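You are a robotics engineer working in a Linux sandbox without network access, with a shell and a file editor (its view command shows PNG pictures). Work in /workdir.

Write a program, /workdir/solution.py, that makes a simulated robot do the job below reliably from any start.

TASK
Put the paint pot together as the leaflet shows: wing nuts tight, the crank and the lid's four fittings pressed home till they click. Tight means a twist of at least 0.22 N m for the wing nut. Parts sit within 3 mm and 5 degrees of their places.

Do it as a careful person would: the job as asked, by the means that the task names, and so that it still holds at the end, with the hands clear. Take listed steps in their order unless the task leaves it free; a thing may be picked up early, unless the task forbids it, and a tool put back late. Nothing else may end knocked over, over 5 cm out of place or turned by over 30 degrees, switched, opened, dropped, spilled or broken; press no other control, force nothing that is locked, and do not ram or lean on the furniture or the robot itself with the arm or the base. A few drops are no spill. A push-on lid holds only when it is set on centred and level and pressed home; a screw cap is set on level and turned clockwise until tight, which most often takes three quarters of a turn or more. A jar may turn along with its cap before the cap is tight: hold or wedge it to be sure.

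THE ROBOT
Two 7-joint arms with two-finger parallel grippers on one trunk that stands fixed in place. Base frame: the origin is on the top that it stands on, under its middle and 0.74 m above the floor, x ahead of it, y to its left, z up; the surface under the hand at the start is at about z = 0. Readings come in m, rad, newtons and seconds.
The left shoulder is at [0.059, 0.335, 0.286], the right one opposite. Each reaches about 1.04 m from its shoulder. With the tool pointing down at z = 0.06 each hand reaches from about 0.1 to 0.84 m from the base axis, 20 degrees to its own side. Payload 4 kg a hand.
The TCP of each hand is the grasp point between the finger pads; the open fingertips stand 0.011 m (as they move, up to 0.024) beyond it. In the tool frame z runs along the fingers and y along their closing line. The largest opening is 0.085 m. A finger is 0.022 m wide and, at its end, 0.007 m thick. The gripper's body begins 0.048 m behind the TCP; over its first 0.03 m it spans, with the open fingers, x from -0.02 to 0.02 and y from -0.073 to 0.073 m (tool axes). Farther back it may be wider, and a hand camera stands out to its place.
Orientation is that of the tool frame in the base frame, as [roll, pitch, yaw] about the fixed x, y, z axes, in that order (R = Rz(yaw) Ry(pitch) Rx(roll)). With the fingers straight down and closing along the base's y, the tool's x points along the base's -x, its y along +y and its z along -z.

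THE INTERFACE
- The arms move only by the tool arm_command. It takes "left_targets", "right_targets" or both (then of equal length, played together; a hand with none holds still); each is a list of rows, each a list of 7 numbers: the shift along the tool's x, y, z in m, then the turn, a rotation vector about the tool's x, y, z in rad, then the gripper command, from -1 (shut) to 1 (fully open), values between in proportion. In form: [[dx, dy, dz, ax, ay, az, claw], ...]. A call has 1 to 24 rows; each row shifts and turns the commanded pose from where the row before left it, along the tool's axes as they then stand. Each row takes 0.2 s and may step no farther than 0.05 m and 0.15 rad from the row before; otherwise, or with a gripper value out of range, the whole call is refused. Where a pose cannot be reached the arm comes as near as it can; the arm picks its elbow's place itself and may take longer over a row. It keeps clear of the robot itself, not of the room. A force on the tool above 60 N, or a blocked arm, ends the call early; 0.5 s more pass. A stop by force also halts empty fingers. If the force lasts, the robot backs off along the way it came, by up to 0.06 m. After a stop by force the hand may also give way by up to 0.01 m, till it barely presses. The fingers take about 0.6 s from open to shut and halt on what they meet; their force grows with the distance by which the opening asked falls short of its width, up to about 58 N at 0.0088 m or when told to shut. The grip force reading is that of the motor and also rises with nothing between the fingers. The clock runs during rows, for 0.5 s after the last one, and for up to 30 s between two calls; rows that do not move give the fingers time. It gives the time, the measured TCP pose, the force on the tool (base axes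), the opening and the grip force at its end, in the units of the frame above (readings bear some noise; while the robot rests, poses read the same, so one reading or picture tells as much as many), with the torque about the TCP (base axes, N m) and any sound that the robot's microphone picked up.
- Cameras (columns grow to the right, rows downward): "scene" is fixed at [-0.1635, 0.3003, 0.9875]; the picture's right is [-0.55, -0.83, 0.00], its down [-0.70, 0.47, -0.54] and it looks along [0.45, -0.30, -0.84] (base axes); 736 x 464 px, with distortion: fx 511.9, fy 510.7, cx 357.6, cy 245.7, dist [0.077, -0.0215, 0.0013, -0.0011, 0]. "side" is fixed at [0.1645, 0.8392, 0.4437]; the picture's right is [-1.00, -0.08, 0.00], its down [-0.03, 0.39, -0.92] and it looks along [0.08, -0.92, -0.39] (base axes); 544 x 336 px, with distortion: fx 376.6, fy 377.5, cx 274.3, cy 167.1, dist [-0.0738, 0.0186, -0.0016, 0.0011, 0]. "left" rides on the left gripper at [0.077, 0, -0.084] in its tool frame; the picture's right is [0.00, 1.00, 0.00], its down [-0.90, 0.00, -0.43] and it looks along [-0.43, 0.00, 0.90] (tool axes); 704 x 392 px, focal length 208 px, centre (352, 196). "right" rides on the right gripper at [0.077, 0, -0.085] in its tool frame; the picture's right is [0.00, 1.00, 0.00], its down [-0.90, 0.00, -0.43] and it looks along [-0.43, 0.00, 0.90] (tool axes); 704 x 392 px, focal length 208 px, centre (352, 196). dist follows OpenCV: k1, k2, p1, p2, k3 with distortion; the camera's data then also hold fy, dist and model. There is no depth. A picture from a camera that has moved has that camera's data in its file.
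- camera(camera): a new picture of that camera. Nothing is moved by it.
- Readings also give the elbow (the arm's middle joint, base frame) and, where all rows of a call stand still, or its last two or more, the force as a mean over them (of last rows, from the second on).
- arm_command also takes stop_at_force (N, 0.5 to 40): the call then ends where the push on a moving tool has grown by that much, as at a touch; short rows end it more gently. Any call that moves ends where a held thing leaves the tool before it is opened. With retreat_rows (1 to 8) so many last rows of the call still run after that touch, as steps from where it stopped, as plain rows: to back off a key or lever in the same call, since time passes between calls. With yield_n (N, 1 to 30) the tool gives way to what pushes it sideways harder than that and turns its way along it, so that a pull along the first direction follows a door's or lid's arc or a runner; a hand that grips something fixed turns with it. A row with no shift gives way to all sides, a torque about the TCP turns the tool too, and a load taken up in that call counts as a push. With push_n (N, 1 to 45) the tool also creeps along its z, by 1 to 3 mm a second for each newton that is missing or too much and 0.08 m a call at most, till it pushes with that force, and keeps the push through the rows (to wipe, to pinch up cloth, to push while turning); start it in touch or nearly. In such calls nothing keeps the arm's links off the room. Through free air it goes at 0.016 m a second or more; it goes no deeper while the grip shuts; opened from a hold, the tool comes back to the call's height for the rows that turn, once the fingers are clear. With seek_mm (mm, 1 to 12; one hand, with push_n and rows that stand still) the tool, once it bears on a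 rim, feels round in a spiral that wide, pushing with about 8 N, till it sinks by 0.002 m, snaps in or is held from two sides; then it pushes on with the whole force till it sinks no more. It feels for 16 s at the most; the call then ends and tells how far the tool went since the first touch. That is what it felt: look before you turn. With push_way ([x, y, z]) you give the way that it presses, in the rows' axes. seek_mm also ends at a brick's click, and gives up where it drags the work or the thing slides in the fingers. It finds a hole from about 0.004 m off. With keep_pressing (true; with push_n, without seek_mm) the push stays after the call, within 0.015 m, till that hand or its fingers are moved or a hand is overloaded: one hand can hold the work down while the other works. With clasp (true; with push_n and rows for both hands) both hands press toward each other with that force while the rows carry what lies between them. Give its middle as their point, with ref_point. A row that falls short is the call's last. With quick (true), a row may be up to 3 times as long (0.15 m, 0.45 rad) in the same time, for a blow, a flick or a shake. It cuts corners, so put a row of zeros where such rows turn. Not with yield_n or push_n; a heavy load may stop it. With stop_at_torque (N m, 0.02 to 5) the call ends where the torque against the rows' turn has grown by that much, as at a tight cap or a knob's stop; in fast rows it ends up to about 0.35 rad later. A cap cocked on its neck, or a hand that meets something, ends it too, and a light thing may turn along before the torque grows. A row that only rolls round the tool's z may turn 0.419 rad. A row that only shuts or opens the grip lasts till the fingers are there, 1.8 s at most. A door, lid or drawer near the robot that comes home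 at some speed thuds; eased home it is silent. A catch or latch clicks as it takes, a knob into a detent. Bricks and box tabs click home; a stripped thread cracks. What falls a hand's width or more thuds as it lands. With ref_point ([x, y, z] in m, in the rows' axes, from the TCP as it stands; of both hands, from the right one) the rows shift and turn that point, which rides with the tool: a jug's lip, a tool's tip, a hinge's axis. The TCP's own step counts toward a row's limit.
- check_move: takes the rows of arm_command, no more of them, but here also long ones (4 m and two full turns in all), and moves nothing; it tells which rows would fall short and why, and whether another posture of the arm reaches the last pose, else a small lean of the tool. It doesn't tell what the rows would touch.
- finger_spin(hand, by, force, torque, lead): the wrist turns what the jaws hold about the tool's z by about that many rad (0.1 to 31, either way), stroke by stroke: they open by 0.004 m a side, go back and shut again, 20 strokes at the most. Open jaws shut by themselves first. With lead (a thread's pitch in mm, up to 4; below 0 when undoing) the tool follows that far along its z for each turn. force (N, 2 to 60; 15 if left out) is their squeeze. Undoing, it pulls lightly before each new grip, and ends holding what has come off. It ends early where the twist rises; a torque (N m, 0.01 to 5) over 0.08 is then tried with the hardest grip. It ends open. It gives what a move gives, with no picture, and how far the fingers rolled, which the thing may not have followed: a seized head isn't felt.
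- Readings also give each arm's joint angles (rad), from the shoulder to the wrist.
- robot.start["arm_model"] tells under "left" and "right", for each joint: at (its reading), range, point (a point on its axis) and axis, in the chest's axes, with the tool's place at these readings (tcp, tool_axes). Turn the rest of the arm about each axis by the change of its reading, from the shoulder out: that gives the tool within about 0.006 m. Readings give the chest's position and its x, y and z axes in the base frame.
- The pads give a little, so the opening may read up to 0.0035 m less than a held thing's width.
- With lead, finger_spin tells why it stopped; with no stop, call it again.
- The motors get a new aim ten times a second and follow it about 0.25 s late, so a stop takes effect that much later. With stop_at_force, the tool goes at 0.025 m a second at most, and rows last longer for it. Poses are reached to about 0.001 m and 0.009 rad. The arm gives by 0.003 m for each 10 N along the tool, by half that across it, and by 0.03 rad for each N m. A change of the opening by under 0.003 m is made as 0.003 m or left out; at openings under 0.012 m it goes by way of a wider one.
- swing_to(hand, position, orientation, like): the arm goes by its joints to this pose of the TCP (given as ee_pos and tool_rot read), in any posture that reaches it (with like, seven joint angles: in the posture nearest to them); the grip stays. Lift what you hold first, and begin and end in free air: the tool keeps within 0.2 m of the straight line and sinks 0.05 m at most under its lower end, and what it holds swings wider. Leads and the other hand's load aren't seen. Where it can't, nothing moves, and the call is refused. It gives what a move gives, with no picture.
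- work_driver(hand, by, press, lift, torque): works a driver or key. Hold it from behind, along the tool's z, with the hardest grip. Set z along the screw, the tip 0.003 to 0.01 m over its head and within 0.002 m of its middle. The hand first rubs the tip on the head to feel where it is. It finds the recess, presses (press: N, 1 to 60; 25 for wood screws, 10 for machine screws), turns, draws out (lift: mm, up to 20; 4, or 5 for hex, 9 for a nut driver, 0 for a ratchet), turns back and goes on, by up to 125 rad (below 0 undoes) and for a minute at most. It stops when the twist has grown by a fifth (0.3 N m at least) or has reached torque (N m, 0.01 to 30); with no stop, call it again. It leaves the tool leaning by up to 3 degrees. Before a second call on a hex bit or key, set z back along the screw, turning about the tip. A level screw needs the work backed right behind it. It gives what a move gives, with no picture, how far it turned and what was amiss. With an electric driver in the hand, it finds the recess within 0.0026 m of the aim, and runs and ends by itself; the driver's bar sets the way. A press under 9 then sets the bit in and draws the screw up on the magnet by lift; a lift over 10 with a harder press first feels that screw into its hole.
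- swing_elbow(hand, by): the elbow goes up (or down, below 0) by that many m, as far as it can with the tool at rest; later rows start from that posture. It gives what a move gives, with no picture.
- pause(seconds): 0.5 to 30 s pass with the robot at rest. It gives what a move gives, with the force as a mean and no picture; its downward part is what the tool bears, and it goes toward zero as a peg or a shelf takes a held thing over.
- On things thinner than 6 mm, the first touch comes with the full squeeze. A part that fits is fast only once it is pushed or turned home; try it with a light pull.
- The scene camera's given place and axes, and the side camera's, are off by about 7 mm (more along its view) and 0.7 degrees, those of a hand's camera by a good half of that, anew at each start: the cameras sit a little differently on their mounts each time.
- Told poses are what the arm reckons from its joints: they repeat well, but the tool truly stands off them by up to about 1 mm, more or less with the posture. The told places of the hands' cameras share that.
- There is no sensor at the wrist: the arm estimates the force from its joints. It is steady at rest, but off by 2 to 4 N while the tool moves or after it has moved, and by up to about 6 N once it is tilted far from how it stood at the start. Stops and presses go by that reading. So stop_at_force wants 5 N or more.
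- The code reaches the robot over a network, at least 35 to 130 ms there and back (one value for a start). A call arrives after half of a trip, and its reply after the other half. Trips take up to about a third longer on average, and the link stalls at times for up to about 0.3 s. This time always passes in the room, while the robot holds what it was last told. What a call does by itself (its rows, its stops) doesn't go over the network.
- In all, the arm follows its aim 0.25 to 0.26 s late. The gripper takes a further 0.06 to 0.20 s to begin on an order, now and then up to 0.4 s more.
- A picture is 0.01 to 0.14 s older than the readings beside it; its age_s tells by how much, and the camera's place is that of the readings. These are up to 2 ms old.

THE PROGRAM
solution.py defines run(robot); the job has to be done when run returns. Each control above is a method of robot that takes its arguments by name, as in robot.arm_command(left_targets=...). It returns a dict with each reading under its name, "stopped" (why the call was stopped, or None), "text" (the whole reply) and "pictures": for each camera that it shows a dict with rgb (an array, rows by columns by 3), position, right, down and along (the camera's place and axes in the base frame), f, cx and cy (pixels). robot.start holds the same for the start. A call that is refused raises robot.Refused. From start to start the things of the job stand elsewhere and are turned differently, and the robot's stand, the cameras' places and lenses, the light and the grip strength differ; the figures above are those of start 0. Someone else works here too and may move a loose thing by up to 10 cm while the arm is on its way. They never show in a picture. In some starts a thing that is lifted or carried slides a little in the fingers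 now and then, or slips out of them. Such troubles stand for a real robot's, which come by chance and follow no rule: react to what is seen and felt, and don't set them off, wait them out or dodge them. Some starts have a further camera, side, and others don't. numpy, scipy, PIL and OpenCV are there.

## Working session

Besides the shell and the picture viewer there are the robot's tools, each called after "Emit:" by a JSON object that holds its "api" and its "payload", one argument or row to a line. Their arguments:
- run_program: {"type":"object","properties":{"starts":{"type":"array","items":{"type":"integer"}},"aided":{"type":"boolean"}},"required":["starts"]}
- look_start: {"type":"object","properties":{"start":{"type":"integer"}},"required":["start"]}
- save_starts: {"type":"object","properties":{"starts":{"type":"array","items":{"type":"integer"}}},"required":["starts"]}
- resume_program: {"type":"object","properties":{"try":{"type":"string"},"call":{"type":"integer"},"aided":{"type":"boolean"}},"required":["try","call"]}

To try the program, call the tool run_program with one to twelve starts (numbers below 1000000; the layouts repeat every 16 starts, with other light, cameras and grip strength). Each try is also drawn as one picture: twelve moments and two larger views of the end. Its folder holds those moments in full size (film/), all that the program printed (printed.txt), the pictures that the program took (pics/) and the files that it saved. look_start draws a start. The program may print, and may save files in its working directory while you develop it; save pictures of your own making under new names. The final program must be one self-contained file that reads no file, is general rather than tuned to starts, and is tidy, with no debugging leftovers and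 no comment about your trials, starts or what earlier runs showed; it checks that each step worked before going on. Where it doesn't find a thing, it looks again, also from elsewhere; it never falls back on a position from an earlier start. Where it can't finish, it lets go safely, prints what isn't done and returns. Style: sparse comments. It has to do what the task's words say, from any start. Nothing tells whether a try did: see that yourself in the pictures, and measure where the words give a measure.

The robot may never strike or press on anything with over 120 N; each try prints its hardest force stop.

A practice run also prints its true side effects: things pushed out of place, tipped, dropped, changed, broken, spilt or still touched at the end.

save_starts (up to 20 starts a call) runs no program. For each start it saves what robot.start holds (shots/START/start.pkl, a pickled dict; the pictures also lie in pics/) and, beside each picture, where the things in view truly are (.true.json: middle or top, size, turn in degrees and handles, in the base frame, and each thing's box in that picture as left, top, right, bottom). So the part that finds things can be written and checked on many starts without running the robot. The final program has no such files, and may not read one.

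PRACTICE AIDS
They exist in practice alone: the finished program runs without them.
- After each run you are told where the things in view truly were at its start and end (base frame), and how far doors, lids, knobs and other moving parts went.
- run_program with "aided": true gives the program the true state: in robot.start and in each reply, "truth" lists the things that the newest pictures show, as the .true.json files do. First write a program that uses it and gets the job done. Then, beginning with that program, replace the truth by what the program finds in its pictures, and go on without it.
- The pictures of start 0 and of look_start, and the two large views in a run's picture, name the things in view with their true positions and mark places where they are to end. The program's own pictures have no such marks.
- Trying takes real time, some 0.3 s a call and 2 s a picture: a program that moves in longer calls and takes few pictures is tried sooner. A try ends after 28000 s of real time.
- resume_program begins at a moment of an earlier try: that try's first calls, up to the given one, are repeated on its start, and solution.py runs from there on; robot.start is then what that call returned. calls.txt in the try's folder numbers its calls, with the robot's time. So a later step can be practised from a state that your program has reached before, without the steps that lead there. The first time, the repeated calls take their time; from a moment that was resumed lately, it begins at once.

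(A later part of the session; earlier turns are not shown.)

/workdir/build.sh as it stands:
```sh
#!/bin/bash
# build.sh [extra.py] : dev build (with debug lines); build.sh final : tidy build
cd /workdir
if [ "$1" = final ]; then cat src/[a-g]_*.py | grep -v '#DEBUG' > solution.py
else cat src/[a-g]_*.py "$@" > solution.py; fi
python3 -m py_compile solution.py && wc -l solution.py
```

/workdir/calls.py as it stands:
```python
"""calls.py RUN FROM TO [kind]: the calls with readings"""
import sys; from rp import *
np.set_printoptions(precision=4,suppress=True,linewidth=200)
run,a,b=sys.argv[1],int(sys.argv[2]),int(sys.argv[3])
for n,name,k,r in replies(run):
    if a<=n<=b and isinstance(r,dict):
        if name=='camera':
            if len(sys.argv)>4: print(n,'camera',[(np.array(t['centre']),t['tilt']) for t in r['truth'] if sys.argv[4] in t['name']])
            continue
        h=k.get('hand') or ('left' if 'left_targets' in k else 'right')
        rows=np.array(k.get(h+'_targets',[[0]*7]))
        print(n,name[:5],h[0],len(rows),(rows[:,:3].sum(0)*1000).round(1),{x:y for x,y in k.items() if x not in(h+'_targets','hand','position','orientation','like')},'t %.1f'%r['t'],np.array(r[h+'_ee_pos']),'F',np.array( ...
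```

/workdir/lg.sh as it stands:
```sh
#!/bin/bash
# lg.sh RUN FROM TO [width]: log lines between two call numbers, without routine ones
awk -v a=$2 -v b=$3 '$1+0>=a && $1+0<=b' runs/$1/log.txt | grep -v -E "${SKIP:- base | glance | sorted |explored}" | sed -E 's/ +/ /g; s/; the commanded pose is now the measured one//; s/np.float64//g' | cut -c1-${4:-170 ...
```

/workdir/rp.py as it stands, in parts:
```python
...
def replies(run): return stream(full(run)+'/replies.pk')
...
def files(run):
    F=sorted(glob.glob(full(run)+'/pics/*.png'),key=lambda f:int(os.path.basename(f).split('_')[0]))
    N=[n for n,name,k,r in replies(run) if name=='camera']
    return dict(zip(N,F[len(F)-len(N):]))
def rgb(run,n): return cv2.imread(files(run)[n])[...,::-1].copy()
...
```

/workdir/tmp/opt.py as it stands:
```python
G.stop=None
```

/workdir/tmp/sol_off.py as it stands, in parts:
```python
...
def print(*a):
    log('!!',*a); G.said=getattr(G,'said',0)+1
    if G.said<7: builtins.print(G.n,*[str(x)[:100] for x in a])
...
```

```bash
cd /workdir; ls runs/028_start9/ shots/9; ./lg.sh 028_start9 85 130 220
```

```text
runs/028_start9/:
calls.txt
cases.pk
checks.pk
film
film.png
log.txt
pics
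printed.txt
replies.pk
solution.py

shots/9:
pics
start.pkl
 85 210 48 held liner [ 0.319 -0.094 0.165] 0.66 [[0.63, 0.46], [0.69, 0.45]] slid [-0.3 -0.1 -0.5 -0. 0.1 0. ] err [ 0.4 1. -0. ] tilt 0/0
 87 217 48 lowered liner above 4.1 [ 1.1 0. -0.4] True
 93 221 48 sits liner [ 0.321 -0.093 0.069] 0.71 err [0.4 1.6 0.3] tilt 1/0
 93 221 48 holds liner aside 1.5 high 1.0 lean 0.7
 93 221 48 == CHECK stirrer 0
 103 239 50 confirm stirrer [ 0.036 -0.142 0.018] 0.62 [[0.64, 0.88], [0.59, 0.96]] err [-0.6 1.1 1.3] tilt 100/100
 103 239 50 holds stirrer aside 287.7 high 8.0 lean 99.9
 103 239 50 pick stirrer left cost 3.9 tilts [40. 60.] open 24 touch False
 104 243 52 no way left [-1.587 0.524 -0.037 1.62 0.216 1.014 1.405] [-2.476 0.9627 0.6501 1.424 0.1188 1.1822 1.1119]
 104 243 52 !! stirrer: no free way for the left arm
 104 243 52 == CHECK stirrer 1
 110 254 54 confirm stirrer [ 0.035 -0.145 0.018] 0.55 [[0.58, 0.86], [0.52, 0.94]] err [-1.9 -1.8 1.3] tilt 100/100
 110 254 54 holds stirrer aside 289.5 high 8.0 lean 99.9
 110 254 55 pick stirrer right cost 4.6 tilts [40. 60.] open 24 touch False
 112 261 56 no way right [-0.103 0.042 -0.124 1.326 0.003 1.77 -0.468] [ 2.5924 0.5728 0. 2.174 -0.4058 1.05 -0.2326]
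 112 261 56 !! stirrer: no free way for the right arm
 112 261 56 == CHECK stirrer 2
 119 275 59 confirm stirrer [ 0.035 -0.145 0.018] 0.51 [[0.58, 0.86], [0.49, 0.94]] err [-1.8 -1.9 1.2] tilt 100/100
 119 275 60 confirm stirrer [ 0.035 -0.145 0.018] 0.54 [[0.57, 0.87], [0.48, 0.94]] err [-1.7 -1.9 1.3] tilt 100/100
 119 275 60 holds stirrer aside 289.4 high 8.0 lean 99.9
 119 275 61 pick stirrer right cost 4.8 tilts [55. 45.] open 24 touch False
 121 285 61 no way right [-0.103 0.042 -0.124 1.326 0.003 1.77 -0.468] [ 2.4071 0.8199 0.3619 2.0132 2.5953 -1.384 0.0591]
 121 285 61 !! stirrer: no free way for the right arm
 121 285 61 == CHECK stirrer 3
 128 298 64 confirm stirrer [ 0.035 -0.145 0.018] 0.56 [[0.57, 0.86], [0.49, 0.94]] err [-1.7 -1.8 1.3] tilt 100/100
 128 298 64 holds stirrer aside 289.4 high 8.0 lean 99.9
 128 298 65 pick stirrer left cost 4.9 tilts [55. 45.] open 24 touch False
 129 304 65 no way left [-1.127 0.747 -0.031 1.396 -0.461 1.429 0.531] [-2.3695 1.0555 0.302 1.282 -2.6284 -1.4378 0.768 ]
 129 304 65 !! stirrer: no free way for the left arm
 129 304 65 == CHECK stirrer 4
```

View /workdir/shots/9/pics/000_scene.png

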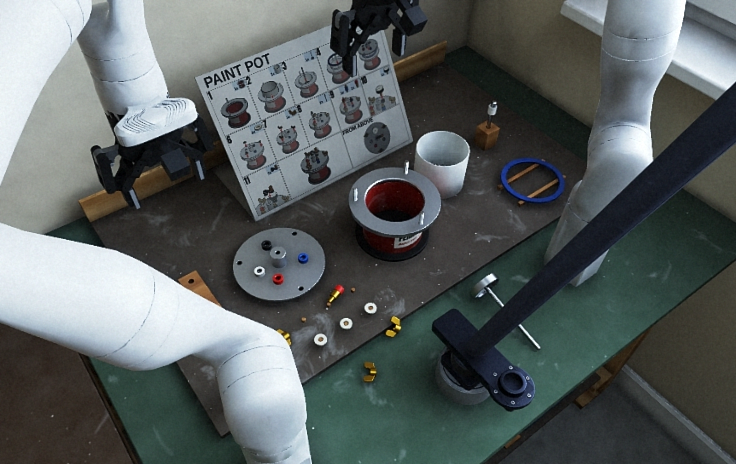

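```bash
cd /workdir; ./lg.sh 028_start6 790 805; ./lg.sh 028_start11 680 692; ./lg.sh 028_start7 195 235; cat see.py
```

```text
 793 1762 152 >> arm_command ['heard: snap'] 
 793 1762 152 pressed coupler True 0.02 above -0.2 [-4.1 -4.7 30.2]
 795 1764 152 == CHECK valve 0
 804 1777 154 confirm valve [0.445 0.261 0.02 ] 0.65 [[0.64, 0.86], [0.62, 0.95]] err [-0.7 -0.4 -0.1] tilt 86/86
 804 1777 154 holds valve aside 348.8 high -103.3 lean 86.0
 804 1777 158 !! valve: no hand reaches the valve
 804 1777 158 == CHECK valve 1
 681 1591 137 >> arm_command ['heard: snap'] 
 681 1591 137 pressed tube True 0.01 above -0.7 [-2.8 -3.5 28.1]
 683 1593 137 == CHECK coupler 0
 691 1602 138 ends -0.39
 691 1602 138 confirm coupler [0.285 0.197 0.021] 0.79 [[0.82, 0.88], [0.77, 0.87]] err [0.7 0.2 0. ] tilt 90/90
 691 1602 138 holds coupler aside 388.2 high -101.9 lean 90.1
 691 1602 142 !! coupler: no hand reaches the coupler
 691 1602 142 == CHECK coupler 1
 198 516 148 confirm gasket [ 0.301 -0.375 0.025] 0.69 [[0.73, 1.0], [0.67, 1.0]] err [ 0.6 -0.3 0. ] tilt 0/0
 198 516 148 holds gasket aside 337.0 high -94.7 lean 0.7
 201 538 165 shove gasket [ 0.369 -0.4148 0.0492] [ 0.3387 -0.3973 0.0492]
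 204 545 165 == CHECK gasket 1
 210 555 166 confirm gasket [ 0.274 -0.363 0.025] 0.75 [[0.78, 1.0], [0.68, 1.0]] err [0.2 0.8 0. ] tilt 0/0
 210 555 166 holds gasket aside 331.7 high -94.6 lean 0.7
 210 555 179 !! gasket: no hand reaches the gasket
 210 555 179 == CHECK gasket 2
 217 577 181 confirm gasket [ 0.275 -0.364 0.025] 0.63 [[0.71, 1.0], [0.67, 1.0]] err [0.5 0.3 0. ] tilt 0/0
 217 577 181 holds gasket aside 332.2 high -94.6 lean 0.7
 217 577 187 pick gasket right cost 4.5 tilts [0. 1.] open 28 touch True
 220 590 187 hover gasket [ 0.274 -0.364 0.025] 0.77 0.94 err [ 0.2 -0.1 0.4] tilt 0/0
 225 596 187 gripped gasket gap 12.0 of 12.0
 234 611 191 held gasket [ 0.369 -0.044 0.205] 0.6 [[0.65, 0.92], [0.54, 0.74]] slid [ 0.5 0.2 -0.3 -0.2 0.1 -0. ] err [-0.6 -0.3 0.3] tilt 1/1
"""see.py RUN:N[:WHAT] ... : draws recorded fits (tmp/v.png)"""
import sys; sys.path.insert(0,'/workdir')
from harvest import *
def tile(S,cell,part,pic,size=300,half=None,plain=False):
    c=pic.project(part.centre()[None]); h=half or max(22,1.5*part.reach*pic.lens[0,0]/c[1][0,2]); c=c[0][0]; z=size/2/h
    M=np.array([[z,0,size/2-z*c[0]],[0,z,size/2-z*c[1]]]); im=cv2.warpAffine(pic.rgb,M,(size,size),flags=cv2.INTER_CUBIC)
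    if not plain:
        for p in pic.project(S.apply(part.pose,S.outline(part,pic,cell.known())[0]))[0]: cv2.circle(im,tuple(np.round(M@[*p,1]).astype(int).tolist()),1,(0,255,0),-1)
    return im
def sheet(tiles,cols=4):
    tiles=tiles+[0*tiles[0]]*(-len(tiles)%cols)
    cv2.imwrite('/workdir/tmp/v.png',np.vstack([np.hstack(tiles[i:i+cols]) for i in range(0,len(tiles),cols)])[...,::-1])
def one(S,run,n,what=None):
    return list(cases(S,run,lambda c:c['n']==n and what in(None,c['what'])))[-1]
if __name__=='__main__':
    T=[]; S=load()
    for a in sys.argv[1:]:
        run,n,*what=a.split(':'); c,cell,part,pics=one(S,run,int(n),*what)
        T+=[tile(S,cell,part,p) for p in pics]
    sheet(T)
```

```bash
cd /workdir; cat > tmp/raw.py <<'E'
"""raw.py RUN:N ... : plain pictures taken at call N (or the last before)"""
import sys; sys.path.insert(0,'/workdir')
from rp import *
T=[]
for a in sys.argv[1:]:
    run,n=a.split(':'); n=max(k for k in files(run) if k<=int(n)); im=rgb(run,n); cv2.putText(im,f'{run[4:]}:{n}',(5,20),0,0.6,(255,255,0),1); T.append(im)
T+=[0*T[0]]*(len(T)%2)
cv2.imwrite('/workdir/tmp/v.png',np.vstack([np.hstack(T[i:i+2]) for i in range(0,len(T),2)])[...,::-1])
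E
python3 tmp/raw.py 028_start6:804 028_start11:691 028_start7:198 028_start7:210
```

```text
(no output)
```

View /workdir/tmp/v.png

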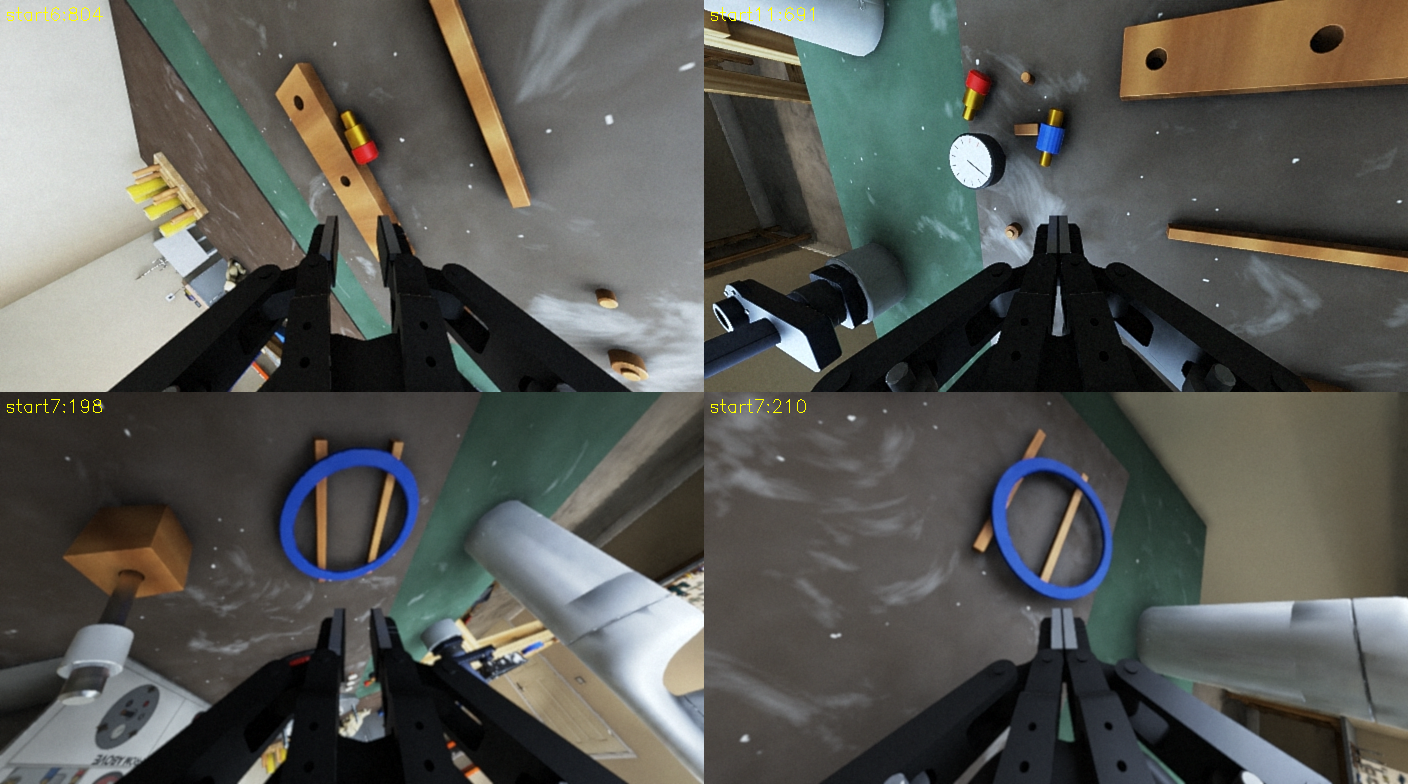

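```bash
cd /workdir; ./lg.sh 028_start5 440 700 200
```

```text
 441 916 125 REFUSED 3
 450 931 126 held nut 2 [ 0.363 -0.086 0.183] 0.58 [[0.7, 0.8], [0.49, 0.77]] slid [-0.3 -1.1 -0.9 0.1 -0. 0.1] err [-0.1 -0.1 -1.8] tilt 0/0
 454 934 126 held nut 2 [ 0.364 -0.086 0.158] 0.6 [[0.71, 0.81], [0.53, 0.77]] slid [-0. -0.7 -0.4 -0. 0. 0. ] err [ 0.3 -0.8 -2.6] tilt 0/1
 456 938 126 lowered nut 2 above -1.4 [ 8.9 -0.9 -2.5] True
 462 942 126 sits nut 2 [ 0.363 -0.081 0.146] 0.34 err [ 1.2 -2.5 -0.1] tilt 0/0
 462 942 126 == CHECK nut 2 1
 464 948 128 no way right [ 1.559 0.887 -0.368 1.56 -0.67 1.663 2.45 ] [-0.2154 0.0468 -0. 1.3217 0. 1.7731 2.505 ]
 473 967 131 confirm nut 2 [ 0.362 -0.078 0.145] 0.76 [[0.82, 0.87], [0.7, 0.73]] err [-0.1 0.4 -0.6] tilt 2/0
 473 967 131 holds nut 2 aside 4.2 high -0.5 lean 2.4
 473 967 131 pick nut 2 right cost 1.4 tilts [2. 0.] open 51 touch False
 477 980 131 hover nut 2 [ 0.361 -0.079 0.145] 0.72 0.77 err [-0.9 -0.5 -0.7] tilt 2/0
 481 985 131 gripped nut 2 gap 36.0 of 35.2
 482 986 131 >> arm_command [] stopped in row 3 (right hand): the held thing left the tool
 483 988 131 !! nut 2: the nut 2 slipped out of the fingers
 483 988 131 == CHECK nut 2 2
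 500 1020 135 confirm nut 2 [ 0.244 -0.145 0.136] 0.94 [[0.96, 0.27], [0.9, 0.12]] err [-0.5 0.1 -4.4] tilt 1/0
 516 1052 141 confirm nut 2 [0.488 0.043 0.023] 0.1 [[0.1, 0.92], [0.1, 0.73]] err [ 125.6 120.8 -122.3] tilt 0/0
 546 1142 163 confirm nut 2 [0.225 0.318 0.02 ] 0.82 [[0.81, 0.81], [0.82, 0.81]] err [-0.2 -0.1 -0.2] tilt 90/90
 546 1142 163 holds nut 2 aside 422.0 high -117.7 lean 89.9
 546 1142 166 detour [ 6.1 7.1 6.3 5.2 4.5 4.6 4.5 50. 50. 4.7 4.9 5.9]
 546 1142 168 detour [50. 50. 5.6 6.2 5. 5.4 50. 50. 50. 50. 5.9 50. ]
 546 1142 170 detour [4.5 5.2 5.8 7.5 4.2 4.2 4.6 5.8 5.2 4.9 4.9 5.5]
 546 1142 171 detour [ 5.9 5.7 6. 50. 50. 50. 5.6 5.8 5.8 5.7 5.7 6. ]
 546 1142 172 pick nut 2 right cost 9.0 tilts [14. 11.] open 38 touch False
 551 1164 172 hover nut 2 [0.224 0.318 0.02 ] 0.88 0.77 err [-1.3 -0.2 -0.2] tilt 90/90
 555 1169 172 gripped nut 2 gap 20.9 of 21.5
 559 1180 172 lowered nut 2 above 5.4 [1.4 1.1 0.4] True
 563 1184 172 == CHECK nut 2 3
 570 1193 174 confirm nut 2 [0.275 0.176 0.019] 0.74 [[0.77, 0.76], [0.7, 0.78]] err [-1. -1. -0.1] tilt 116/116
 570 1193 174 holds nut 2 aside 271.5 high -112.9 lean 116.3
 570 1193 176 detour [50. 50. 5.6 6. 5.1 5.5 50. 50. 50. 50. 5.6 50. ]
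 570 1193 177 pick nut 2 right cost 7.2 tilts [4. 4.] open 53 touch True
 573 1201 177 hover nut 2 [0.275 0.176 0.019] 0.8 0.78 err [-1.3 -0.8 -0.1] tilt 116/116
 578 1208 177 gripped nut 2 gap 36.8 of 37.2
 582 1216 177 lowered nut 2 above 5.5 [ 1.4 1.9 -1.1] True
 586 1220 177 == CHECK nut 2 4
 592 1227 179 confirm nut 2 [ 0.439 -0.026 0.019] 0.8 [[0.82, 0.76], [0.74, 0.8]] err [-0.5 -0.3 -0.3] tilt 116/116
 592 1227 179 holds nut 2 aside 92.7 high -112.0 lean 116.3
 592 1227 179 pick nut 2 right cost 5.4 tilts [56. 60.] open 53 touch True
 595 1243 179 hover nut 2 [ 0.44 -0.027 0.019] 0.8 0.78 err [ 0.1 -0.9 -0.3] tilt 116/116
 598 1248 179 touch dz -0.2
 600 1250 179 gripped nut 2 gap 36.8 of 37.2
 610 1269 180 held nut 2 [ 0.365 -0.081 0.185] 0.65 [[0.73, 0.91], [0.56, 0.66]] slid [-0.4 0.6 0.5 0. 0. -0.2] err [-0.3 -0. 0.2] tilt 1/2
 616 1274 181 held nut 2 [ 0.362 -0.078 0.163] 0.66 [[0.84, 0.92], [0.48, 0.67]] slid [-0. -0.2 -0.1 0. -0. -0.1] err [-0.4 0.7 0.2] tilt 1/1
 619 1277 181 >> arm_command [] stopped in row 1 (right hand): the held thing left the tool
 620 1279 181 !! nut 2: the nut 2 slipped out of the fingers
 620 1279 181 == CHECK nut 2 5
 622 1286 181 >> swing_to ['heard: thud'] 
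 640 1316 186 confirm nut 2 [ 0.485 -0.054 0.019] 0.74 [[0.84, 0.78], [0.66, 0.79]] err [-1.1 0.2 -0.2] tilt 116/116
 640 1316 186 holds nut 2 aside 126.4 high -110.7 lean 116.0
 643 1322 189 shove nut 2 [ 0.4983 -0.0769 0.0492] [ 0.4808 -0.0466 0.0492]
 645 1328 189 == CHECK nut 2 6
 652 1337 190 confirm nut 2 [ 0.485 -0.054 0.019] 0.73 [[0.85, 0.78], [0.62, 0.78]] err [-1.1 0.1 -0.3] tilt 116/116
 652 1337 190 holds nut 2 aside 126.3 high -110.8 lean 116.0
 655 1344 193 shove nut 2 [ 0.4981 -0.0769 0.0492] [ 0.4806 -0.0466 0.0492]
 657 1350 193 == CHECK nut 2 7
 664 1359 194 confirm nut 2 [ 0.485 -0.054 0.019] 0.75 [[0.83, 0.82], [0.68, 0.79]] err [-1. 0. -0.3] tilt 116/116
 664 1359 194 holds nut 2 aside 126.4 high -110.7 lean 116.0
 667 1365 196 shove nut 2 [ 0.4983 -0.0769 0.0492] [ 0.4808 -0.0466 0.0492]
 669 1371 196 == CHECK nut 2 8
 676 1381 197 confirm nut 2 [ 0.485 -0.054 0.019] 0.72 [[0.81, 0.79], [0.66, 0.78]] err [-1.3 0.4 -0.3] tilt 116/116
 676 1381 197 holds nut 2 aside 126.2 high -110.8 lean 116.0
 679 1389 200 shove nut 2 [ 0.498 -0.0766 0.0492] [ 0.4805 -0.0463 0.0492]
 681 1394 200 == CHECK nut 2 9
 688 1404 201 confirm nut 2 [ 0.485 -0.054 0.019] 0.7 [[0.8, 0.81], [0.62, 0.78]] err [-1. 0.1 -0.2] tilt 116/116
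 688 1404 201 holds nut 2 aside 126.4 high -110.7 lean 116.0
 691 1410 203 shove nut 2 [ 0.4983 -0.0769 0.0492] [ 0.4808 -0.0465 0.0492]
 693 1416 203 !! Gave up: the nut 2 isn't in its place. Not done: nut 2, nut 3, tightening the wing nuts, tube, coupler, valve, gauge, crank.
 693 1416 203 == CHECK end
```

```bash
cd /workdir; cat > tmp/track.py <<'E'
"""track.py RUN NAME [FROM TO]: changes of a thing's true place"""
import sys; sys.path.insert(0,'/workdir')
from rp import *
last=None; a,b=map(int,sys.argv[3:5]) if len(sys.argv)>3 else (0,9999)
for n,name,k,r in replies(sys.argv[1]):
    if isinstance(r,dict) and a<=n<=b:
        T=sorted((t['centre'],t['yaw'],t['tilt']) for t in r.get('truth') or [] if t['name']==sys.argv[2])
        if T and T!=last: print(n,name,T); last=T
E
python3 tmp/track.py 028_start5 'paint pot' | tail -32; python3 calls.py 028_start5 436 462 | cut -c1-200
```

```text
3 swing_to [([0.32, -0.145, 0.078], -90.0, 0)]
456 arm_command [([0.32, -0.142, 0.078], -88.0, 0)]
482 arm_command [([0.321, -0.142, 0.078], -88.0, 0)]
619 arm_command [([0.322, -0.142, 0.078], -87.0, 0)]
620 pause [([0.322, -0.141, 0.078], -87.0, 0)]
622 swing_to [([0.365, -0.167, 0.078], -120.0, 0)]
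673 swing_to [([0.364, -0.167, 0.078], -120.0, 0)]
436 arm_c r 2 [ 9.3  1.1 34.8] {'stop_at_force': 8} t 910.9 [0.1965 0.1577 0.0412] F [ 1.3  2.2 -2. ] gap 0.0512 
437 arm_c r 5 [2.3 0.3 8.7] {'stop_at_force': 6} t 912.7 [0.1966 0.1581 0.0357] F [3.3 1.5 0.2] gap 0.0512 stopped in row 5 (right hand):
438 arm_c r 1 [-1.   0.1 -1.1] {} t 913.5 [0.1972 0.1565 0.0366] F [ 2.4 -0.1 -2.7] gap 0.0512 
439 arm_c r 1 [0. 0. 0.] {} t 914.7 [0.1976 0.1573 0.0379] F [ 1.5 -1.7  1.9] gap 0.036 
440 arm_c r 3 [-22.3  -1.7 -82.9] {} t 915.9 [0.1978 0.1562 0.1229] F [ 0.4  1.1 -3.7] gap 0.036 
442 swing r 1 [0 0 0] {} t 920.6 [0.301  0.0236 0.2094] F [ 1.1  0.7 -1.8] gap 0.036 
443 swing r 1 [0 0 0] {} t 925.0 [ 0.3523 -0.0703  0.3675] F [ 3.2  2.8 -2.9] gap 0.036 
444 swing r 1 [0 0 0] {} t 926.6 [ 0.3529 -0.0703  0.1872] F [ 3.9  2.9 -5.6] gap 0.036 
446 swing l 1 [0 0 0] {} t 930.2 [ 0.4035 -0.0953  0.2464] F [ 1.6 -0.5  2.2] gap 0.028 
447 pause r 1 [0 0 0] {'seconds': 0.5} t 931.3 [ 0.3529 -0.0704  0.1873] F [ 3.7  3.2 -5.5] gap 0.036 
451 arm_c r 1 [ 0.5 -2.   0.2] {'stop_at_force': 12} t 932.8 [ 0.354  -0.0695  0.1883] F [ 2.2 -0.5 -3.3] gap 0.036 
452 arm_c r 1 [-24.1   0.    6.5] {'stop_at_force': 12} t 934.4 [ 0.3543 -0.0693  0.163 ] F [ 0.2  1.6 -2.2] gap 0.036 
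455 arm_c r 1 [ 0.1 -0.1 -0.7] {'stop_at_force': 12} t 936.0 [ 0.3547 -0.0686  0.1632] F [ 2.9  3.4 -1.7] gap 0.036 
456 arm_c r 4 [-16.4   0.    4.4] {'stop_at_force': 7} t 937.8 [ 0.357  -0.0709  0.1479] F [ 8.9 -0.9 -2.5] gap 0.0153 stopped in row 4 (right hand):
457 arm_c r 1 [ 1.  -0.  -0.3] {} t 938.6 [ 0.357  -0.0709  0.1479] F [ 9.4 -0.8 -5. ] gap 0.0153 
458 arm_c r 1 [0. 0. 0.] {} t 940.3 [ 0.357  -0.0709  0.1478] F [ 3.8  1.5 -2.5] gap 0.0428 
459 arm_c r 1 [13.4 -0.  -3.5] {'stop_at_force': 10} t 941.4 [ 0.3538 -0.0687  0.1626] F [-0.6  2.4 -2.3] gap 0.0428 
460 arm_c r 2 [ 37.6   1.4 -13.6] {} t 942.4 [ 0.3505 -0.0664  0.2022] F [ 2.7  1.6 -2.6] gap 0.0428 
```

```bash
cd /workdir; python3 calls.py 028_start5 612 626 | cut -c1-200; python3 tmp/track.py 028_start5 'wing nut' 612 626; python3 - <<'E'
from rp import *
for n,name,k,r in replies('028_start5'):
    if 619<=n<=623 and isinstance(r,dict): print(n,name,k if name=='swing_to' else '',r.get('right_joint angles'),r.get('left_joint angles'))
E
```

```text
612 arm_c r 1 [21.7 -0.2 12.4] {'stop_at_force': 12} t 1272.2 [ 0.3727 -0.0968  0.1729] F [ 0.5 -0.2  7.4] gap 0.0368 
613 arm_c r 1 [3.3 0.  2. ] {'stop_at_force': 12} t 1273.0 [ 0.3727 -0.0968  0.1728] F [-0.4 -1.5 16.1] gap 0.0368 
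614 arm_c r 1 [3.2 0.  1.9] {'stop_at_force': 12} t 1273.8 [ 0.3727 -0.0967  0.1727] F [-0.2 -2.1 22.1] gap 0.0368 
617 arm_c r 1 [ 2.8 -0.1  2.2] {'stop_at_force': 12} t 1275.2 [ 0.3723 -0.0963  0.1725] F [-0.2 -2.5 32.2] gap 0.0368 
618 arm_c r 1 [ 2.9 -0.3  1.6] {'stop_at_force': 12} t 1276.0 [ 0.3724 -0.0957  0.171 ] F [ 1.7 -1.9 35.8] gap 0.0368 
619 arm_c r 1 [1.8 0.1 0.5] {'stop_at_force': 12} t 1277.1 [ 0.3762 -0.1017  0.1551] F [10.2 -7.9  6.5] gap 0.0048 stopped in row 1 (right hand):
620 pause r 1 [0 0 0] {'seconds': 1.0} t 1278.7 [ 0.3759 -0.1012  0.155 ] F [ 7.1 -4.2  4.5] gap 0.0052 
621 swing l 1 [0 0 0] {} t 1283.0 [0.38   0.3999 0.4596] F [-0.1  0.8  2.6] gap 0.028 
622 swing r 1 [0 0 0] {} t 1285.6 [ 0.4392 -0.1731  0.2192] F [ 0.5  1.7 -1.9] gap 0.0052 
623 pause r 1 [0 0 0] {'seconds': 0.5} t 1286.7 [ 0.439 -0.173  0.219] F [ 0.5  1.7 -1.9] gap 0.0052 
625 swing r 1 [0 0 0] {} t 1289.2 [ 0.3792 -0.4002  0.4602] F [ 2.4  0.5 -1.4] gap 0.0052 
626 swing l 1 [0 0 0] {} t 1292.0 [ 0.4175 -0.0289  0.2237] F [-0.4  0.5  3.3] gap 0.028 
612 arm_command [([0.245, -0.145, 0.14], 31.0, 0), ([0.362, -0.079, 0.163], -149.0, 1), ([0.362, -0.078, 0.145], -116.0, 0)]
617 arm_command [([0.245, -0.145, 0.14], 31.0, 0), ([0.362, -0.078, 0.145], -117.0, 0), ([0.362, -0.078, 0.163], -149.0, 0)]
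618 arm_command [([0.245, -0.145, 0.14], 31.0, 0), ([0.362, -0.078, 0.145], -117.0, 0), ([0.362, -0.078, 0.163], -148.0, 1)]
619 arm_command [([0.246, -0.145, 0.14], 32.0, 0), ([0.323, -0.06, 0.131], -136.0, 90), ([0.362, -0.077, 0.146], -62.0, 0)]
620 pause [([0.246, -0.145, 0.14], 32.0, 0), ([0.322, -0.059, 0.131], -136.0, 90), ([0.362, -0.077, 0.146], -60.0, 0)]
621 swing_to [([0.246, -0.146, 0.14], 33.0, 0), ([0.322, -0.059, 0.131], -136.0, 90), ([0.362, -0.077, 0.146], -60.0, 0)]
622 swing_to [([0.299, -0.129, 0.14], 0.0, 0), ([0.419, -0.164, 0.199], -11.0, 24), ([0.486, -0.054, 0.019], 45.0, 116)]
625 swing_to [([0.299, -0.129, 0.14], 0.0, 0), ([0.37, -0.398, 0.432], -13.0, 41), ([0.486, -0.054, 0.019], 45.0, 116)]
619 arm_command  [0.012, 0.773, 0.005, 1.827, -0.841, 1.351, -0.485] [1.002, 0.321, -0.045, 1.758, 0.131, 0.906, -0.593]
620 pause  [0.01, 0.773, 0.003, 1.831, -0.843, 1.349, -0.48] [1.002, 0.321, -0.045, 1.758, 0.131, 0.906, -0.593]
621 swing_to {'hand': 'left', 'position': [0.37999999999999995, 0.4, 0.45999999999999996], 'orientation': [3.141592653589793, 0.0, 0.8083576996977384], 'like': [-0.21535769969773788, 0.046781327275642805, 2.465724523462095e-16, 1.321681579551544, -3.8486205386555374e-17, 1.7731297467626064, -0.593]} [0.01, 0.773, 0.003, 1.831, -0.843, 1.347, -0.48] [-0.052, 0.044, 0.176, 1.326, -0.005, 1.773, -0.581]
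622 swing_to {'hand': 'right', 'position': [0.4391098347042425, -0.17251520631081055, 0.21899101315744912], 'orientation': [-2.781903670896532, 0.41998678909510434, 0.0449611987255778], 'like': [0.10708728712238473, 0.5811906571321318, -2.9121987380053704e-17, 1.5023990043416835, -0.3867079792952579, 1.464167479879274, -0.017880133173717744]} [0.086, 0.579, -0.031, 1.504, -0.372, 1.457, -0.024] [-0.052, 0.044, 0.176, 1.326, -0.005, 1.773, -0.581]
623 pause  [0.086, 0.579, -0.03, 1.504, -0.372, 1.457, -0.026] [-0.052, 0.044, 0.176, 1.326, -0.005, 1.773, -0.581]
```

```bash
cd /workdir; ./lg.sh 028_start15 480 636 190 | grep -v detour; python3 tmp/track.py 028_start15 'wing nut' 495 640 | cut -c1-170 | head -12
```

```text
 482 1002 126 gripped nut 2 gap 20.9 of 21.5
 486 1016 126 lowered nut 2 above 5.2 [-1.8 -1.5 1.2] True
 490 1020 126 == CHECK nut 2 3
 496 1028 127 confirm nut 2 [ 0.485 -0.024 0.02 ] 0.79 [[0.84, 0.79], [0.74, 0.79]] err [-0.9 0.6 -0.2] tilt 90/90
 496 1028 127 holds nut 2 aside 93.6 high -115.0 lean 89.9
 496 1028 128 pick nut 2 right cost 4.6 tilts [15. 75.] open 51 touch True
 500 1038 128 hover nut 2 [ 0.485 -0.024 0.02 ] 0.81 0.81 err [-1.3 0.6 -0.2] tilt 90/90
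 505 1045 128 gripped nut 2 gap 36.0 of 35.2
 515 1061 132 held nut 2 [ 0.412 -0.083 0.184] 0.24 [[0.3, 0.54], [0.18, 0.32]] slid [-0.5 0.2 -0.4 0. -0. 0. ] err [ 9.9 -7.4 -0.9] tilt 0/10
 515 1061 132 !! nut 2: the nut 2 isn't seen well in the fingers
 516 1066 132 == CHECK nut 2 4
 524 1074 134 held nut 2 [ 0.412 -0.083 0.183] 0.27 [[0.35, 0.52], [0.18, 0.33]] slid [-0.1 0.3 -1.4 -0. -0. 0. ] err [ 9.8 -6.8 -2. ] tilt 0/10
 524 1074 134 !! nut 2: the nut 2 isn't seen well in the fingers
 525 1078 134 == CHECK nut 2 5
 533 1087 137 held nut 2 [ 0.409 -0.082 0.189] 0.51 [[0.48, 0.57], [0.47, 0.33]] slid [ 0.2 1.7 4. -7.7 0.3 8.3] err [ 7. -5.3 3.6] tilt 7/10
 537 1092 139 held nut 2 [ 0.412 -0.083 0.16 ] 0.38 [[0.28, 0.61], [0.51, 0.35]] slid [-0.2 0. 0.4 -0. -0. 0. ] err [ 6.9 -7.3 3. ] tilt 0/4
 537 1092 139 !! nut 2: the nut 2 isn't seen well in the fingers
 538 1096 139 !! no place to lay the nut 2 down
 538 1096 139 == CHECK nut 2 6
 547 1106 142 held nut 2 [ 0.413 -0.084 0.185] 0.37 [[0.28, 0.61], [0.5, 0.32]] slid [-0.5 -0.9 0.3 0. 0. 0. ] err [ 7.3 -8. 2.4] tilt 0/4
 547 1106 142 !! nut 2: the nut 2 isn't seen well in the fingers
 548 1110 142 !! no place to lay the nut 2 down
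 548 1110 142 == CHECK nut 2 7
 557 1120 145 held nut 2 [ 0.412 -0.083 0.185] 0.34 [[0.23, 0.58], [0.5, 0.33]] slid [ 0.3 0.3 -0.2 0. 0. -0. ] err [ 5.9 -6.6 2.6] tilt 0/4
 557 1120 145 !! nut 2: the nut 2 isn't seen well in the fingers
 558 1124 145 !! no place to lay the nut 2 down
 558 1124 145 == CHECK nut 2 8
 567 1134 148 held nut 2 [ 0.41 -0.081 0.186] 0.46 [[0.34, 0.6], [0.64, 0.3]] slid [ 0.2 0.4 1.4 -12.7 5.9 2.3] err [ 4.1 -4.7 3.6] tilt 14/4
 577 1150 151 held nut 2 [ 0.412 -0.081 0.184] 0.46 [[0.24, 0.46], [0.68, 0.29]] slid [ 0.8 1.2 -0.2 0. -0. 0. ] err [ 2.6 -5. 2. ] tilt 0/12
 581 1155 154 held nut 2 [ 0.412 -0.083 0.159] 0.46 [[0.37, 0.55], [0.55, 0.29]] slid [ 0.1 -0.1 -0.4 0. -0. -0. ] err [ 2.2 -5.6 1.1] tilt 0/12
 583 1160 154 lowered nut 2 above 11.6 [-1.2 0.3 -0.4] True
 584 1161 154 lowered nut 2 above 11.7 [-0.9 0.3 -0.8] True
 585 1172 154 >> arm_command [] stopped in row 10 (right hand): it sank and bears again, or is held from two sides
 585 1172 154 seek t: 1172.2
 586 1173 154 lowered nut 2 above 7.6 [-0.6 1.4 -0.6] True
 587 1175 154 lowered nut 2 above 7.3 [-0.6 -0.9 -1.8] True
 591 1176 156 held nut 2 [ 0.411 -0.083 0.159] 0.52 [[0.42, 0.56], [0.61, 0.29]] slid [ 0.3 0.2 -0.1 0. 0. -0. ] err [ 2.1 -5.1 1.4] tilt 1/9
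 593 1180 156 lowered nut 2 above 11.4 [-2.6 1. -3. ] True
 594 1182 156 lowered nut 2 above 11.0 [-1.5 -0.3 -2.3] True
 595 1193 156 >> arm_command [] stopped in row 10 (right hand): it sank and bears again, or is held from two sides
 595 1193 156 seek t: 1193.3
 596 1195 156 lowered nut 2 above 2.0 [-2.4 -1.7 0.8] True
 602 1199 156 sits nut 2 [ 0.412 -0.083 0.146] 0.2 err [ 10.9 -13.5 10. ] tilt 0/17
 602 1199 156 == CHECK nut 2 9
 612 1217 161 confirm nut 2 [ 0.365 -0.071 0.026] 0.49 [[0.46, 0.4], [0.0, 0.0]] err [108.3 -29.5 5.9] tilt 5/90
 630 1252 167 confirm nut 2 [ 0.4 -0.069 0.133] 0.69 [[0.8, 0.75], [0.57, 0.61]] err [-0.6 0.2 -2.7] tilt 5/17
 630 1252 167 holds nut 2 aside 18.4 high -12.0 lean 5.2
 630 1252 167 pick nut 2 right cost 2.5 tilts [5. 0.] open 53 touch False
 634 1262 168 hover nut 2 [ 0.4 -0.069 0.133] 0.44 0.61 err [-0.5 0. -2.7] tilt 5/17
 634 1262 168 !! nut 2: the nut 2 isn't where it was
 634 1262 168 !! Gave up: the nut 2 isn't in its place. Not done: nut 2, nut 3, tightening the wing nuts, tube, coupler, valve, gauge, crank.
 634 1262 168 == CHECK end
495 pause [([0.257, -0.041, 0.02], -79.0, 90), ([0.294, -0.145, 0.14], 32.0, 0), ([0.486, -0.025, 0.02], -1.0, 90)]
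506 arm_command [([0.257, -0.041, 0.02], -79.0, 90), ([0.294, -0.145, 0.14], 32.0, 0), ([0.485, -0.025, 0.106], -1.0, 90)]
507 swing_to [([0.257, -0.041, 0.02], -79.0, 90), ([0.294, -0.145, 0.14], 32.0, 0), ([0.486, -0.026, 0.378], 66.0, 80)]
508 swing_to [([0.257, -0.041, 0.02], -79.0, 90), ([0.294, -0.145, 0.14], 32.0, 0), ([0.402, -0.076, 0.285], 144.0, 10)]
509 swing_to [([0.257, -0.041, 0.02], -79.0, 90), ([0.294, -0.145, 0.14], 32.0, 0), ([0.402, -0.076, 0.185], 144.0, 10)]
516 arm_command [([0.257, -0.041, 0.02], -79.0, 90), ([0.294, -0.145, 0.14], 32.0, 0), ([0.402, -0.076, 0.206], 144.0, 10)]
518 swing_to [([0.257, -0.041, 0.02], -79.0, 90), ([0.294, -0.145, 0.14], 32.0, 0), ([0.402, -0.076, 0.184], 144.0, 10)]
520 swing_to [([0.257, -0.041, 0.02], -79.0, 90), ([0.294, -0.145, 0.14], 32.0, 0), ([0.402, -0.076, 0.185], 144.0, 10)]
525 arm_command [([0.257, -0.041, 0.02], -79.0, 90), ([0.294, -0.145, 0.14], 32.0, 0), ([0.402, -0.077, 0.206], 144.0, 10)]
526 swing_to [([0.257, -0.041, 0.02], -79.0, 90), ([0.294, -0.145, 0.14], 32.0, 0), ([0.402, -0.076, 0.206], 144.0, 10)]
527 swing_to [([0.257, -0.041, 0.02], -79.0, 90), ([0.294, -0.145, 0.14], 32.0, 0), ([0.402, -0.076, 0.185], 144.0, 10)]
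528 camera [([0.257, -0.041, 0.02], -79.0, 90), ([0.294, -0.145, 0.14], 32.0, 0), ([0.402, -0.077, 0.185], 144.0, 10)]
```

```bash
cd /workdir; ./lg.sh 028_start6 330 420 190; ./lg.sh 028_start8 360 392 190;  ./lg.sh 028_start10 405 460 190
```

```text
 336 584 105 confirm nut 1 [0.387 0.332 0.02 ] 0.82 [[0.91, 0.75], [0.74, 0.79]] err [-0.8 -1.3 -0.2] tilt 90/90
 336 584 105 holds nut 1 aside 437.1 high -115.7 lean 89.9
 336 584 109 detour [ 6.5 6. 4.5 4.7 5.6 6.2 4.7 6.6 50. 5. 6.9 7.7]
 336 584 110 pick nut 1 left cost 8.8 tilts [3. 0.] open 43 touch True
 339 596 110 hover nut 1 [0.387 0.332 0.02 ] 0.87 0.8 err [-0.6 -1.1 -0.2] tilt 90/90
 342 601 110 touch dz -0.5
 344 603 110 gripped nut 1 gap 14.8 of 35.2
 346 606 110 !! nut 1: the fingers missed the nut 1
 346 606 110 == CHECK nut 1 1
 352 612 112 confirm nut 1 [0.396 0.33 0.019] 0.81 [[0.84, 0.81], [0.82, 0.79]] err [-0.9 -0.6 -0.3] tilt 116/116
 352 612 112 holds nut 1 aside 437.8 high -112.0 lean 115.9
 352 612 114 detour [50. 50. 5. 5.5 6.2 7.2 50. 50. 50. 50. 5.7 50. ]
 352 612 115 pick nut 1 left cost 8.4 tilts [11. 11.] open 45 touch True
 355 620 115 hover nut 1 [0.396 0.331 0.019] 0.93 0.76 err [-1. -0.5 -0.2] tilt 116/116
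 358 624 115 touch dz -0.4
 360 627 115 gripped nut 1 gap 36.9 of 37.2
 364 639 115 lowered nut 1 above 5.3 [-0.8 0.3 0.6] True
 368 643 115 == CHECK nut 1 2
 374 650 117 confirm nut 1 [0.49 0.025 0.019] 0.82 [[0.79, 0.77], [0.87, 0.8]] err [-1.3 -1.5 -0.3] tilt 116/116
 374 650 117 holds nut 1 aside 230.5 high -111.3 lean 116.0
 374 650 117 pick nut 1 left cost 5.4 tilts [56. 60.] open 53 touch True
 378 667 117 hover nut 1 [0.49 0.025 0.019] 0.84 0.77 err [-1. -1.4 -0.3] tilt 116/116
 382 672 117 !! nut 1: the fingers met something on their way to the nut 1
 382 672 117 == CHECK nut 1 3
 390 683 120 confirm nut 1 [0.49 0.025 0.019] 0.8 [[0.83, 0.77], [0.81, 0.77]] err [-1.4 -1.2 -0.3] tilt 116/116
 390 683 120 holds nut 1 aside 230.6 high -111.3 lean 116.0
 390 683 120 pick nut 1 left cost 5.1 tilts [56. 60.] open 53 touch True
 393 690 120 hover nut 1 [0.49 0.025 0.019] 0.84 0.77 err [-1.1 -1.3 -0.3] tilt 116/116
 397 696 120 !! nut 1: the fingers met something on their way to the nut 1
 397 696 120 == CHECK nut 1 4
 405 707 122 confirm nut 1 [0.49 0.025 0.019] 0.8 [[0.82, 0.77], [0.81, 0.77]] err [-1.3 -1.3 -0.2] tilt 116/116
 405 707 122 holds nut 1 aside 230.6 high -111.2 lean 116.0
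 405 707 122 pick nut 1 left cost 5.1 tilts [56. 60.] open 53 touch True
 408 713 122 hover nut 1 [0.49 0.025 0.019] 0.83 0.76 err [-0.9 -1.4 -0.2] tilt 116/116
 411 718 122 touch dz 5.0
 413 720 122 gripped nut 1 gap 36.9 of 37.2
 361 631 109 == CHECK nut 1 1
 367 638 111 confirm nut 1 [0.495 0.029 0.019] 0.78 [[0.76, 0.8], [0.8, 0.8]] err [-0.4 0.6 -0.3] tilt 116/115
 367 638 111 holds nut 1 aside 234.9 high -111.8 lean 116.2
 367 638 112 pick nut 1 left cost 6.0 tilts [56. 60.] open 53 touch True
 372 661 112 hover nut 1 [0.494 0.028 0.019] 0.83 0.78 err [-0.7 0.1 -0.3] tilt 116/115
 376 666 112 !! nut 1: the fingers met something on their way to the nut 1
 376 666 112 == CHECK nut 1 2
 384 680 114 confirm nut 1 [0.494 0.028 0.019] 0.82 [[0.82, 0.77], [0.81, 0.79]] err [-0.8 -0.5 -0.3] tilt 116/115
 384 680 114 holds nut 1 aside 234.1 high -111.8 lean 116.2
 384 680 114 pick nut 1 left cost 5.2 tilts [56. 60.] open 53 touch True
 387 690 114 hover nut 1 [0.494 0.028 0.019] 0.86 0.75 err [-1. -0.1 -0.3] tilt 116/115
 390 695 114 touch dz 4.8
 392 697 114 gripped nut 1 gap 36.7 of 37.2
 405 834 112 == CHECK nut 2 0
 412 847 113 confirm nut 2 [0.207 0.312 0.021] 0.9 [[0.83, 0.8], [0.93, 0.82]] err [ 1.9 -0.1 1.7] tilt 90/90
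 412 847 113 holds nut 2 aside 360.8 high -114.7 lean 90.0
 412 847 115 detour [ 6.6 6.1 4.4 4.5 5.7 7.6 5.6 50. 6.3 4.1 6.1 7.2]
 412 847 115 pick nut 2 right cost 6.9 tilts [15. 15.] open 51 touch False
 415 863 115 hover nut 2 [0.206 0.312 0.021] 0.82 0.81 err [ 1.5 -0.4 1.7] tilt 90/90
 419 868 115 gripped nut 2 gap 15.2 of 35.2
 421 871 115 !! nut 2: the fingers missed the nut 2
 421 871 115 == CHECK nut 2 1
 430 885 120 confirm nut 2 [0.204 0.316 0.027] 0.55 [[0.65, 0.9], [0.46, 0.67]] err [ 4.6 -5.7 10.1] tilt 34/140
 430 885 120 holds nut 2 aside 366.3 high -117.2 lean 34.4
 430 885 120 pick nut 2 right cost 2.4 tilts [20. 15.] open 51 touch False
 435 905 121 hover nut 2 [0.204 0.317 0.027] 0.54 0.79 err [ 4.7 -5.4 10.1] tilt 34/140
 439 910 121 gripped nut 2 gap 0.0 of 35.2
 441 912 121 !! nut 2: the fingers missed the nut 2
 441 912 121 == CHECK nut 2 2
 448 921 124 confirm nut 2 [0.183 0.328 0.008] 0.8 [[0.8, 0.76], [0.8, 0.78]] err [ 1.9 -0.3 -0.2] tilt 90/90
 448 921 124 holds nut 2 aside 387.7 high -127.7 lean 90.0
 448 921 124 pick nut 2 left cost 4.0 tilts [45. 45.] open 53 touch False
 453 933 124 hover nut 2 [0.181 0.327 0.008] 0.9 0.77 err [ 0.4 -0.8 -0.2] tilt 90/90
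 457 938 124 gripped nut 2 gap 36.7 of 37.2
```

```bash
cd /workdir; python3 calls.py 028_start6 375 414 | grep -v pause| cut -c1-150 | tail -26; python3 tmp/raw.py 028_start6:378 028_start6:393 028_start15:515 028_start15:514
```

```text
379 arm_c l 2 [-37.4  -0.3  25. ] {} t 667.9 [0.4989 0.0406 0.0733] F [-0.7 -2.   0.8] gap 0.0533 
380 arm_c l 2 [-29.8  -0.   20.1] {'stop_at_force': 8} t 670.2 [0.499  0.0408 0.0421] F [-1.5 -0.8  2.5] gap 0.0533 stopped in row 2 (left hand): 
381 arm_c l 1 [-3.6 -0.3  2.3] {'stop_at_force': 8} t 671.3 [0.4992 0.0406 0.043 ] F [-1.3  0.2  4.3] gap 0.0533 stopped in row 1 (left hand): 
382 arm_c l 2 [ 25.4  -0.2 -17.5] {} t 672.2 [0.4993 0.0413 0.0733] F [-1.9 -1.4  0. ] gap 0.0533 
383 swing l 1 [0 0 0] {} t 675.2 [0.5202 0.0766 0.1145] F [-0.2 -1.2  0.7] gap 0.0533 
384 swing l 1 [0 0 0] {} t 676.2 [0.52   0.0769 0.0736] F [ 0.3 -0.9  0.9] gap 0.0533 
387 swing l 1 [0 0 0] {} t 679.0 [0.5211 0.0784 0.1147] F [0.3 0.4 0.2] gap 0.0533 
388 swing l 1 [0 0 0] {} t 681.8 [0.465  0.1025 0.0837] F [-0.9 -2.   0.8] gap 0.0533 
391 swing l 1 [0 0 0] {} t 689.4 [0.4994 0.0412 0.1187] F [-1.  -1.8  1.1] gap 0.0533 
392 arm_c l 1 [0. 0. 0.] {} t 690.1 [0.4995 0.0413 0.119 ] F [-1.  -1.7  1.1] gap 0.0533 
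394 arm_c l 2 [-37.3  -0.3  25.1] {} t 691.2 [0.4987 0.0411 0.0731] F [-0.8 -2.1  0.4] gap 0.0533 
395 arm_c l 2 [-29.8   0.1  20.1] {'stop_at_force': 8} t 693.5 [0.4989 0.0408 0.0427] F [-3.5 -1.8  2. ] gap 0.0533 stopped in row 2 (left hand): 
396 arm_c l 1 [-4.2 -0.4  2.5] {'stop_at_force': 8} t 694.5 [0.499  0.0407 0.0422] F [-2.  -1.8  2.8] gap 0.0533 stopped in row 1 (left hand): 
397 arm_c l 2 [ 26.   -0.5 -18. ] {} t 695.5 [0.4991 0.0418 0.0731] F [-1.1 -1.9  1.5] gap 0.0533 
398 swing l 1 [0 0 0] {} t 697.2 [0.4996 0.0431 0.1729] F [-1.5 -0.6  0.6] gap 0.0533 
399 swing l 1 [0 0 0] {} t 699.8 [0.5202 0.0766 0.0737] F [ 0.7 -0.8  0.4] gap 0.0533 
402 swing l 1 [0 0 0] {} t 702.6 [0.5204 0.0787 0.1139] F [ 0.5 -0.8  0.1] gap 0.0533 
403 swing l 1 [0 0 0] {} t 705.5 [0.4648 0.1028 0.0839] F [-1.  -2.4  0.7] gap 0.0533 
406 swing l 1 [0 0 0] {} t 712.5 [0.4992 0.0412 0.1188] F [-2.3 -3.   2. ] gap 0.0533 
407 arm_c l 1 [0. 0. 0.] {} t 713.3 [0.4991 0.0412 0.1188] F [-2.3 -3.   2. ] gap 0.0533 
409 arm_c l 2 [-37.4   0.3  25.1] {} t 714.4 [0.4988 0.0412 0.0739] F [-0.3 -1.3  2.6] gap 0.0533 
410 arm_c l 2 [-29.8   0.6  20.1] {'stop_at_force': 8} t 716.4 [0.4987 0.0403 0.0395] F [-2.7 -1.7  5.2] gap 0.0536 
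411 arm_c l 5 [-7.5  0.1  5. ] {'stop_at_force': 6} t 717.8 [0.4995 0.0401 0.0396] F [-1.7 -0.1  2.8] gap 0.0533 stopped in row 4 (left hand): 
412 arm_c l 1 [-3.8  0.8  1.9] {} t 718.7 [0.4972 0.0404 0.0373] F [-5.8 -1.4 10.6] gap 0.0533 
413 arm_c l 1 [0. 0. 0.] {} t 720.4 [0.498  0.0414 0.0367] F [-5.5 -0.8  7.4] gap 0.0369 
414 arm_c l 3 [ 71.7  -0.2 -48. ] {} t 721.6 [0.4981 0.0428 0.1202] F [-1.7 -3.9  0.5] gap 0.0369 
```

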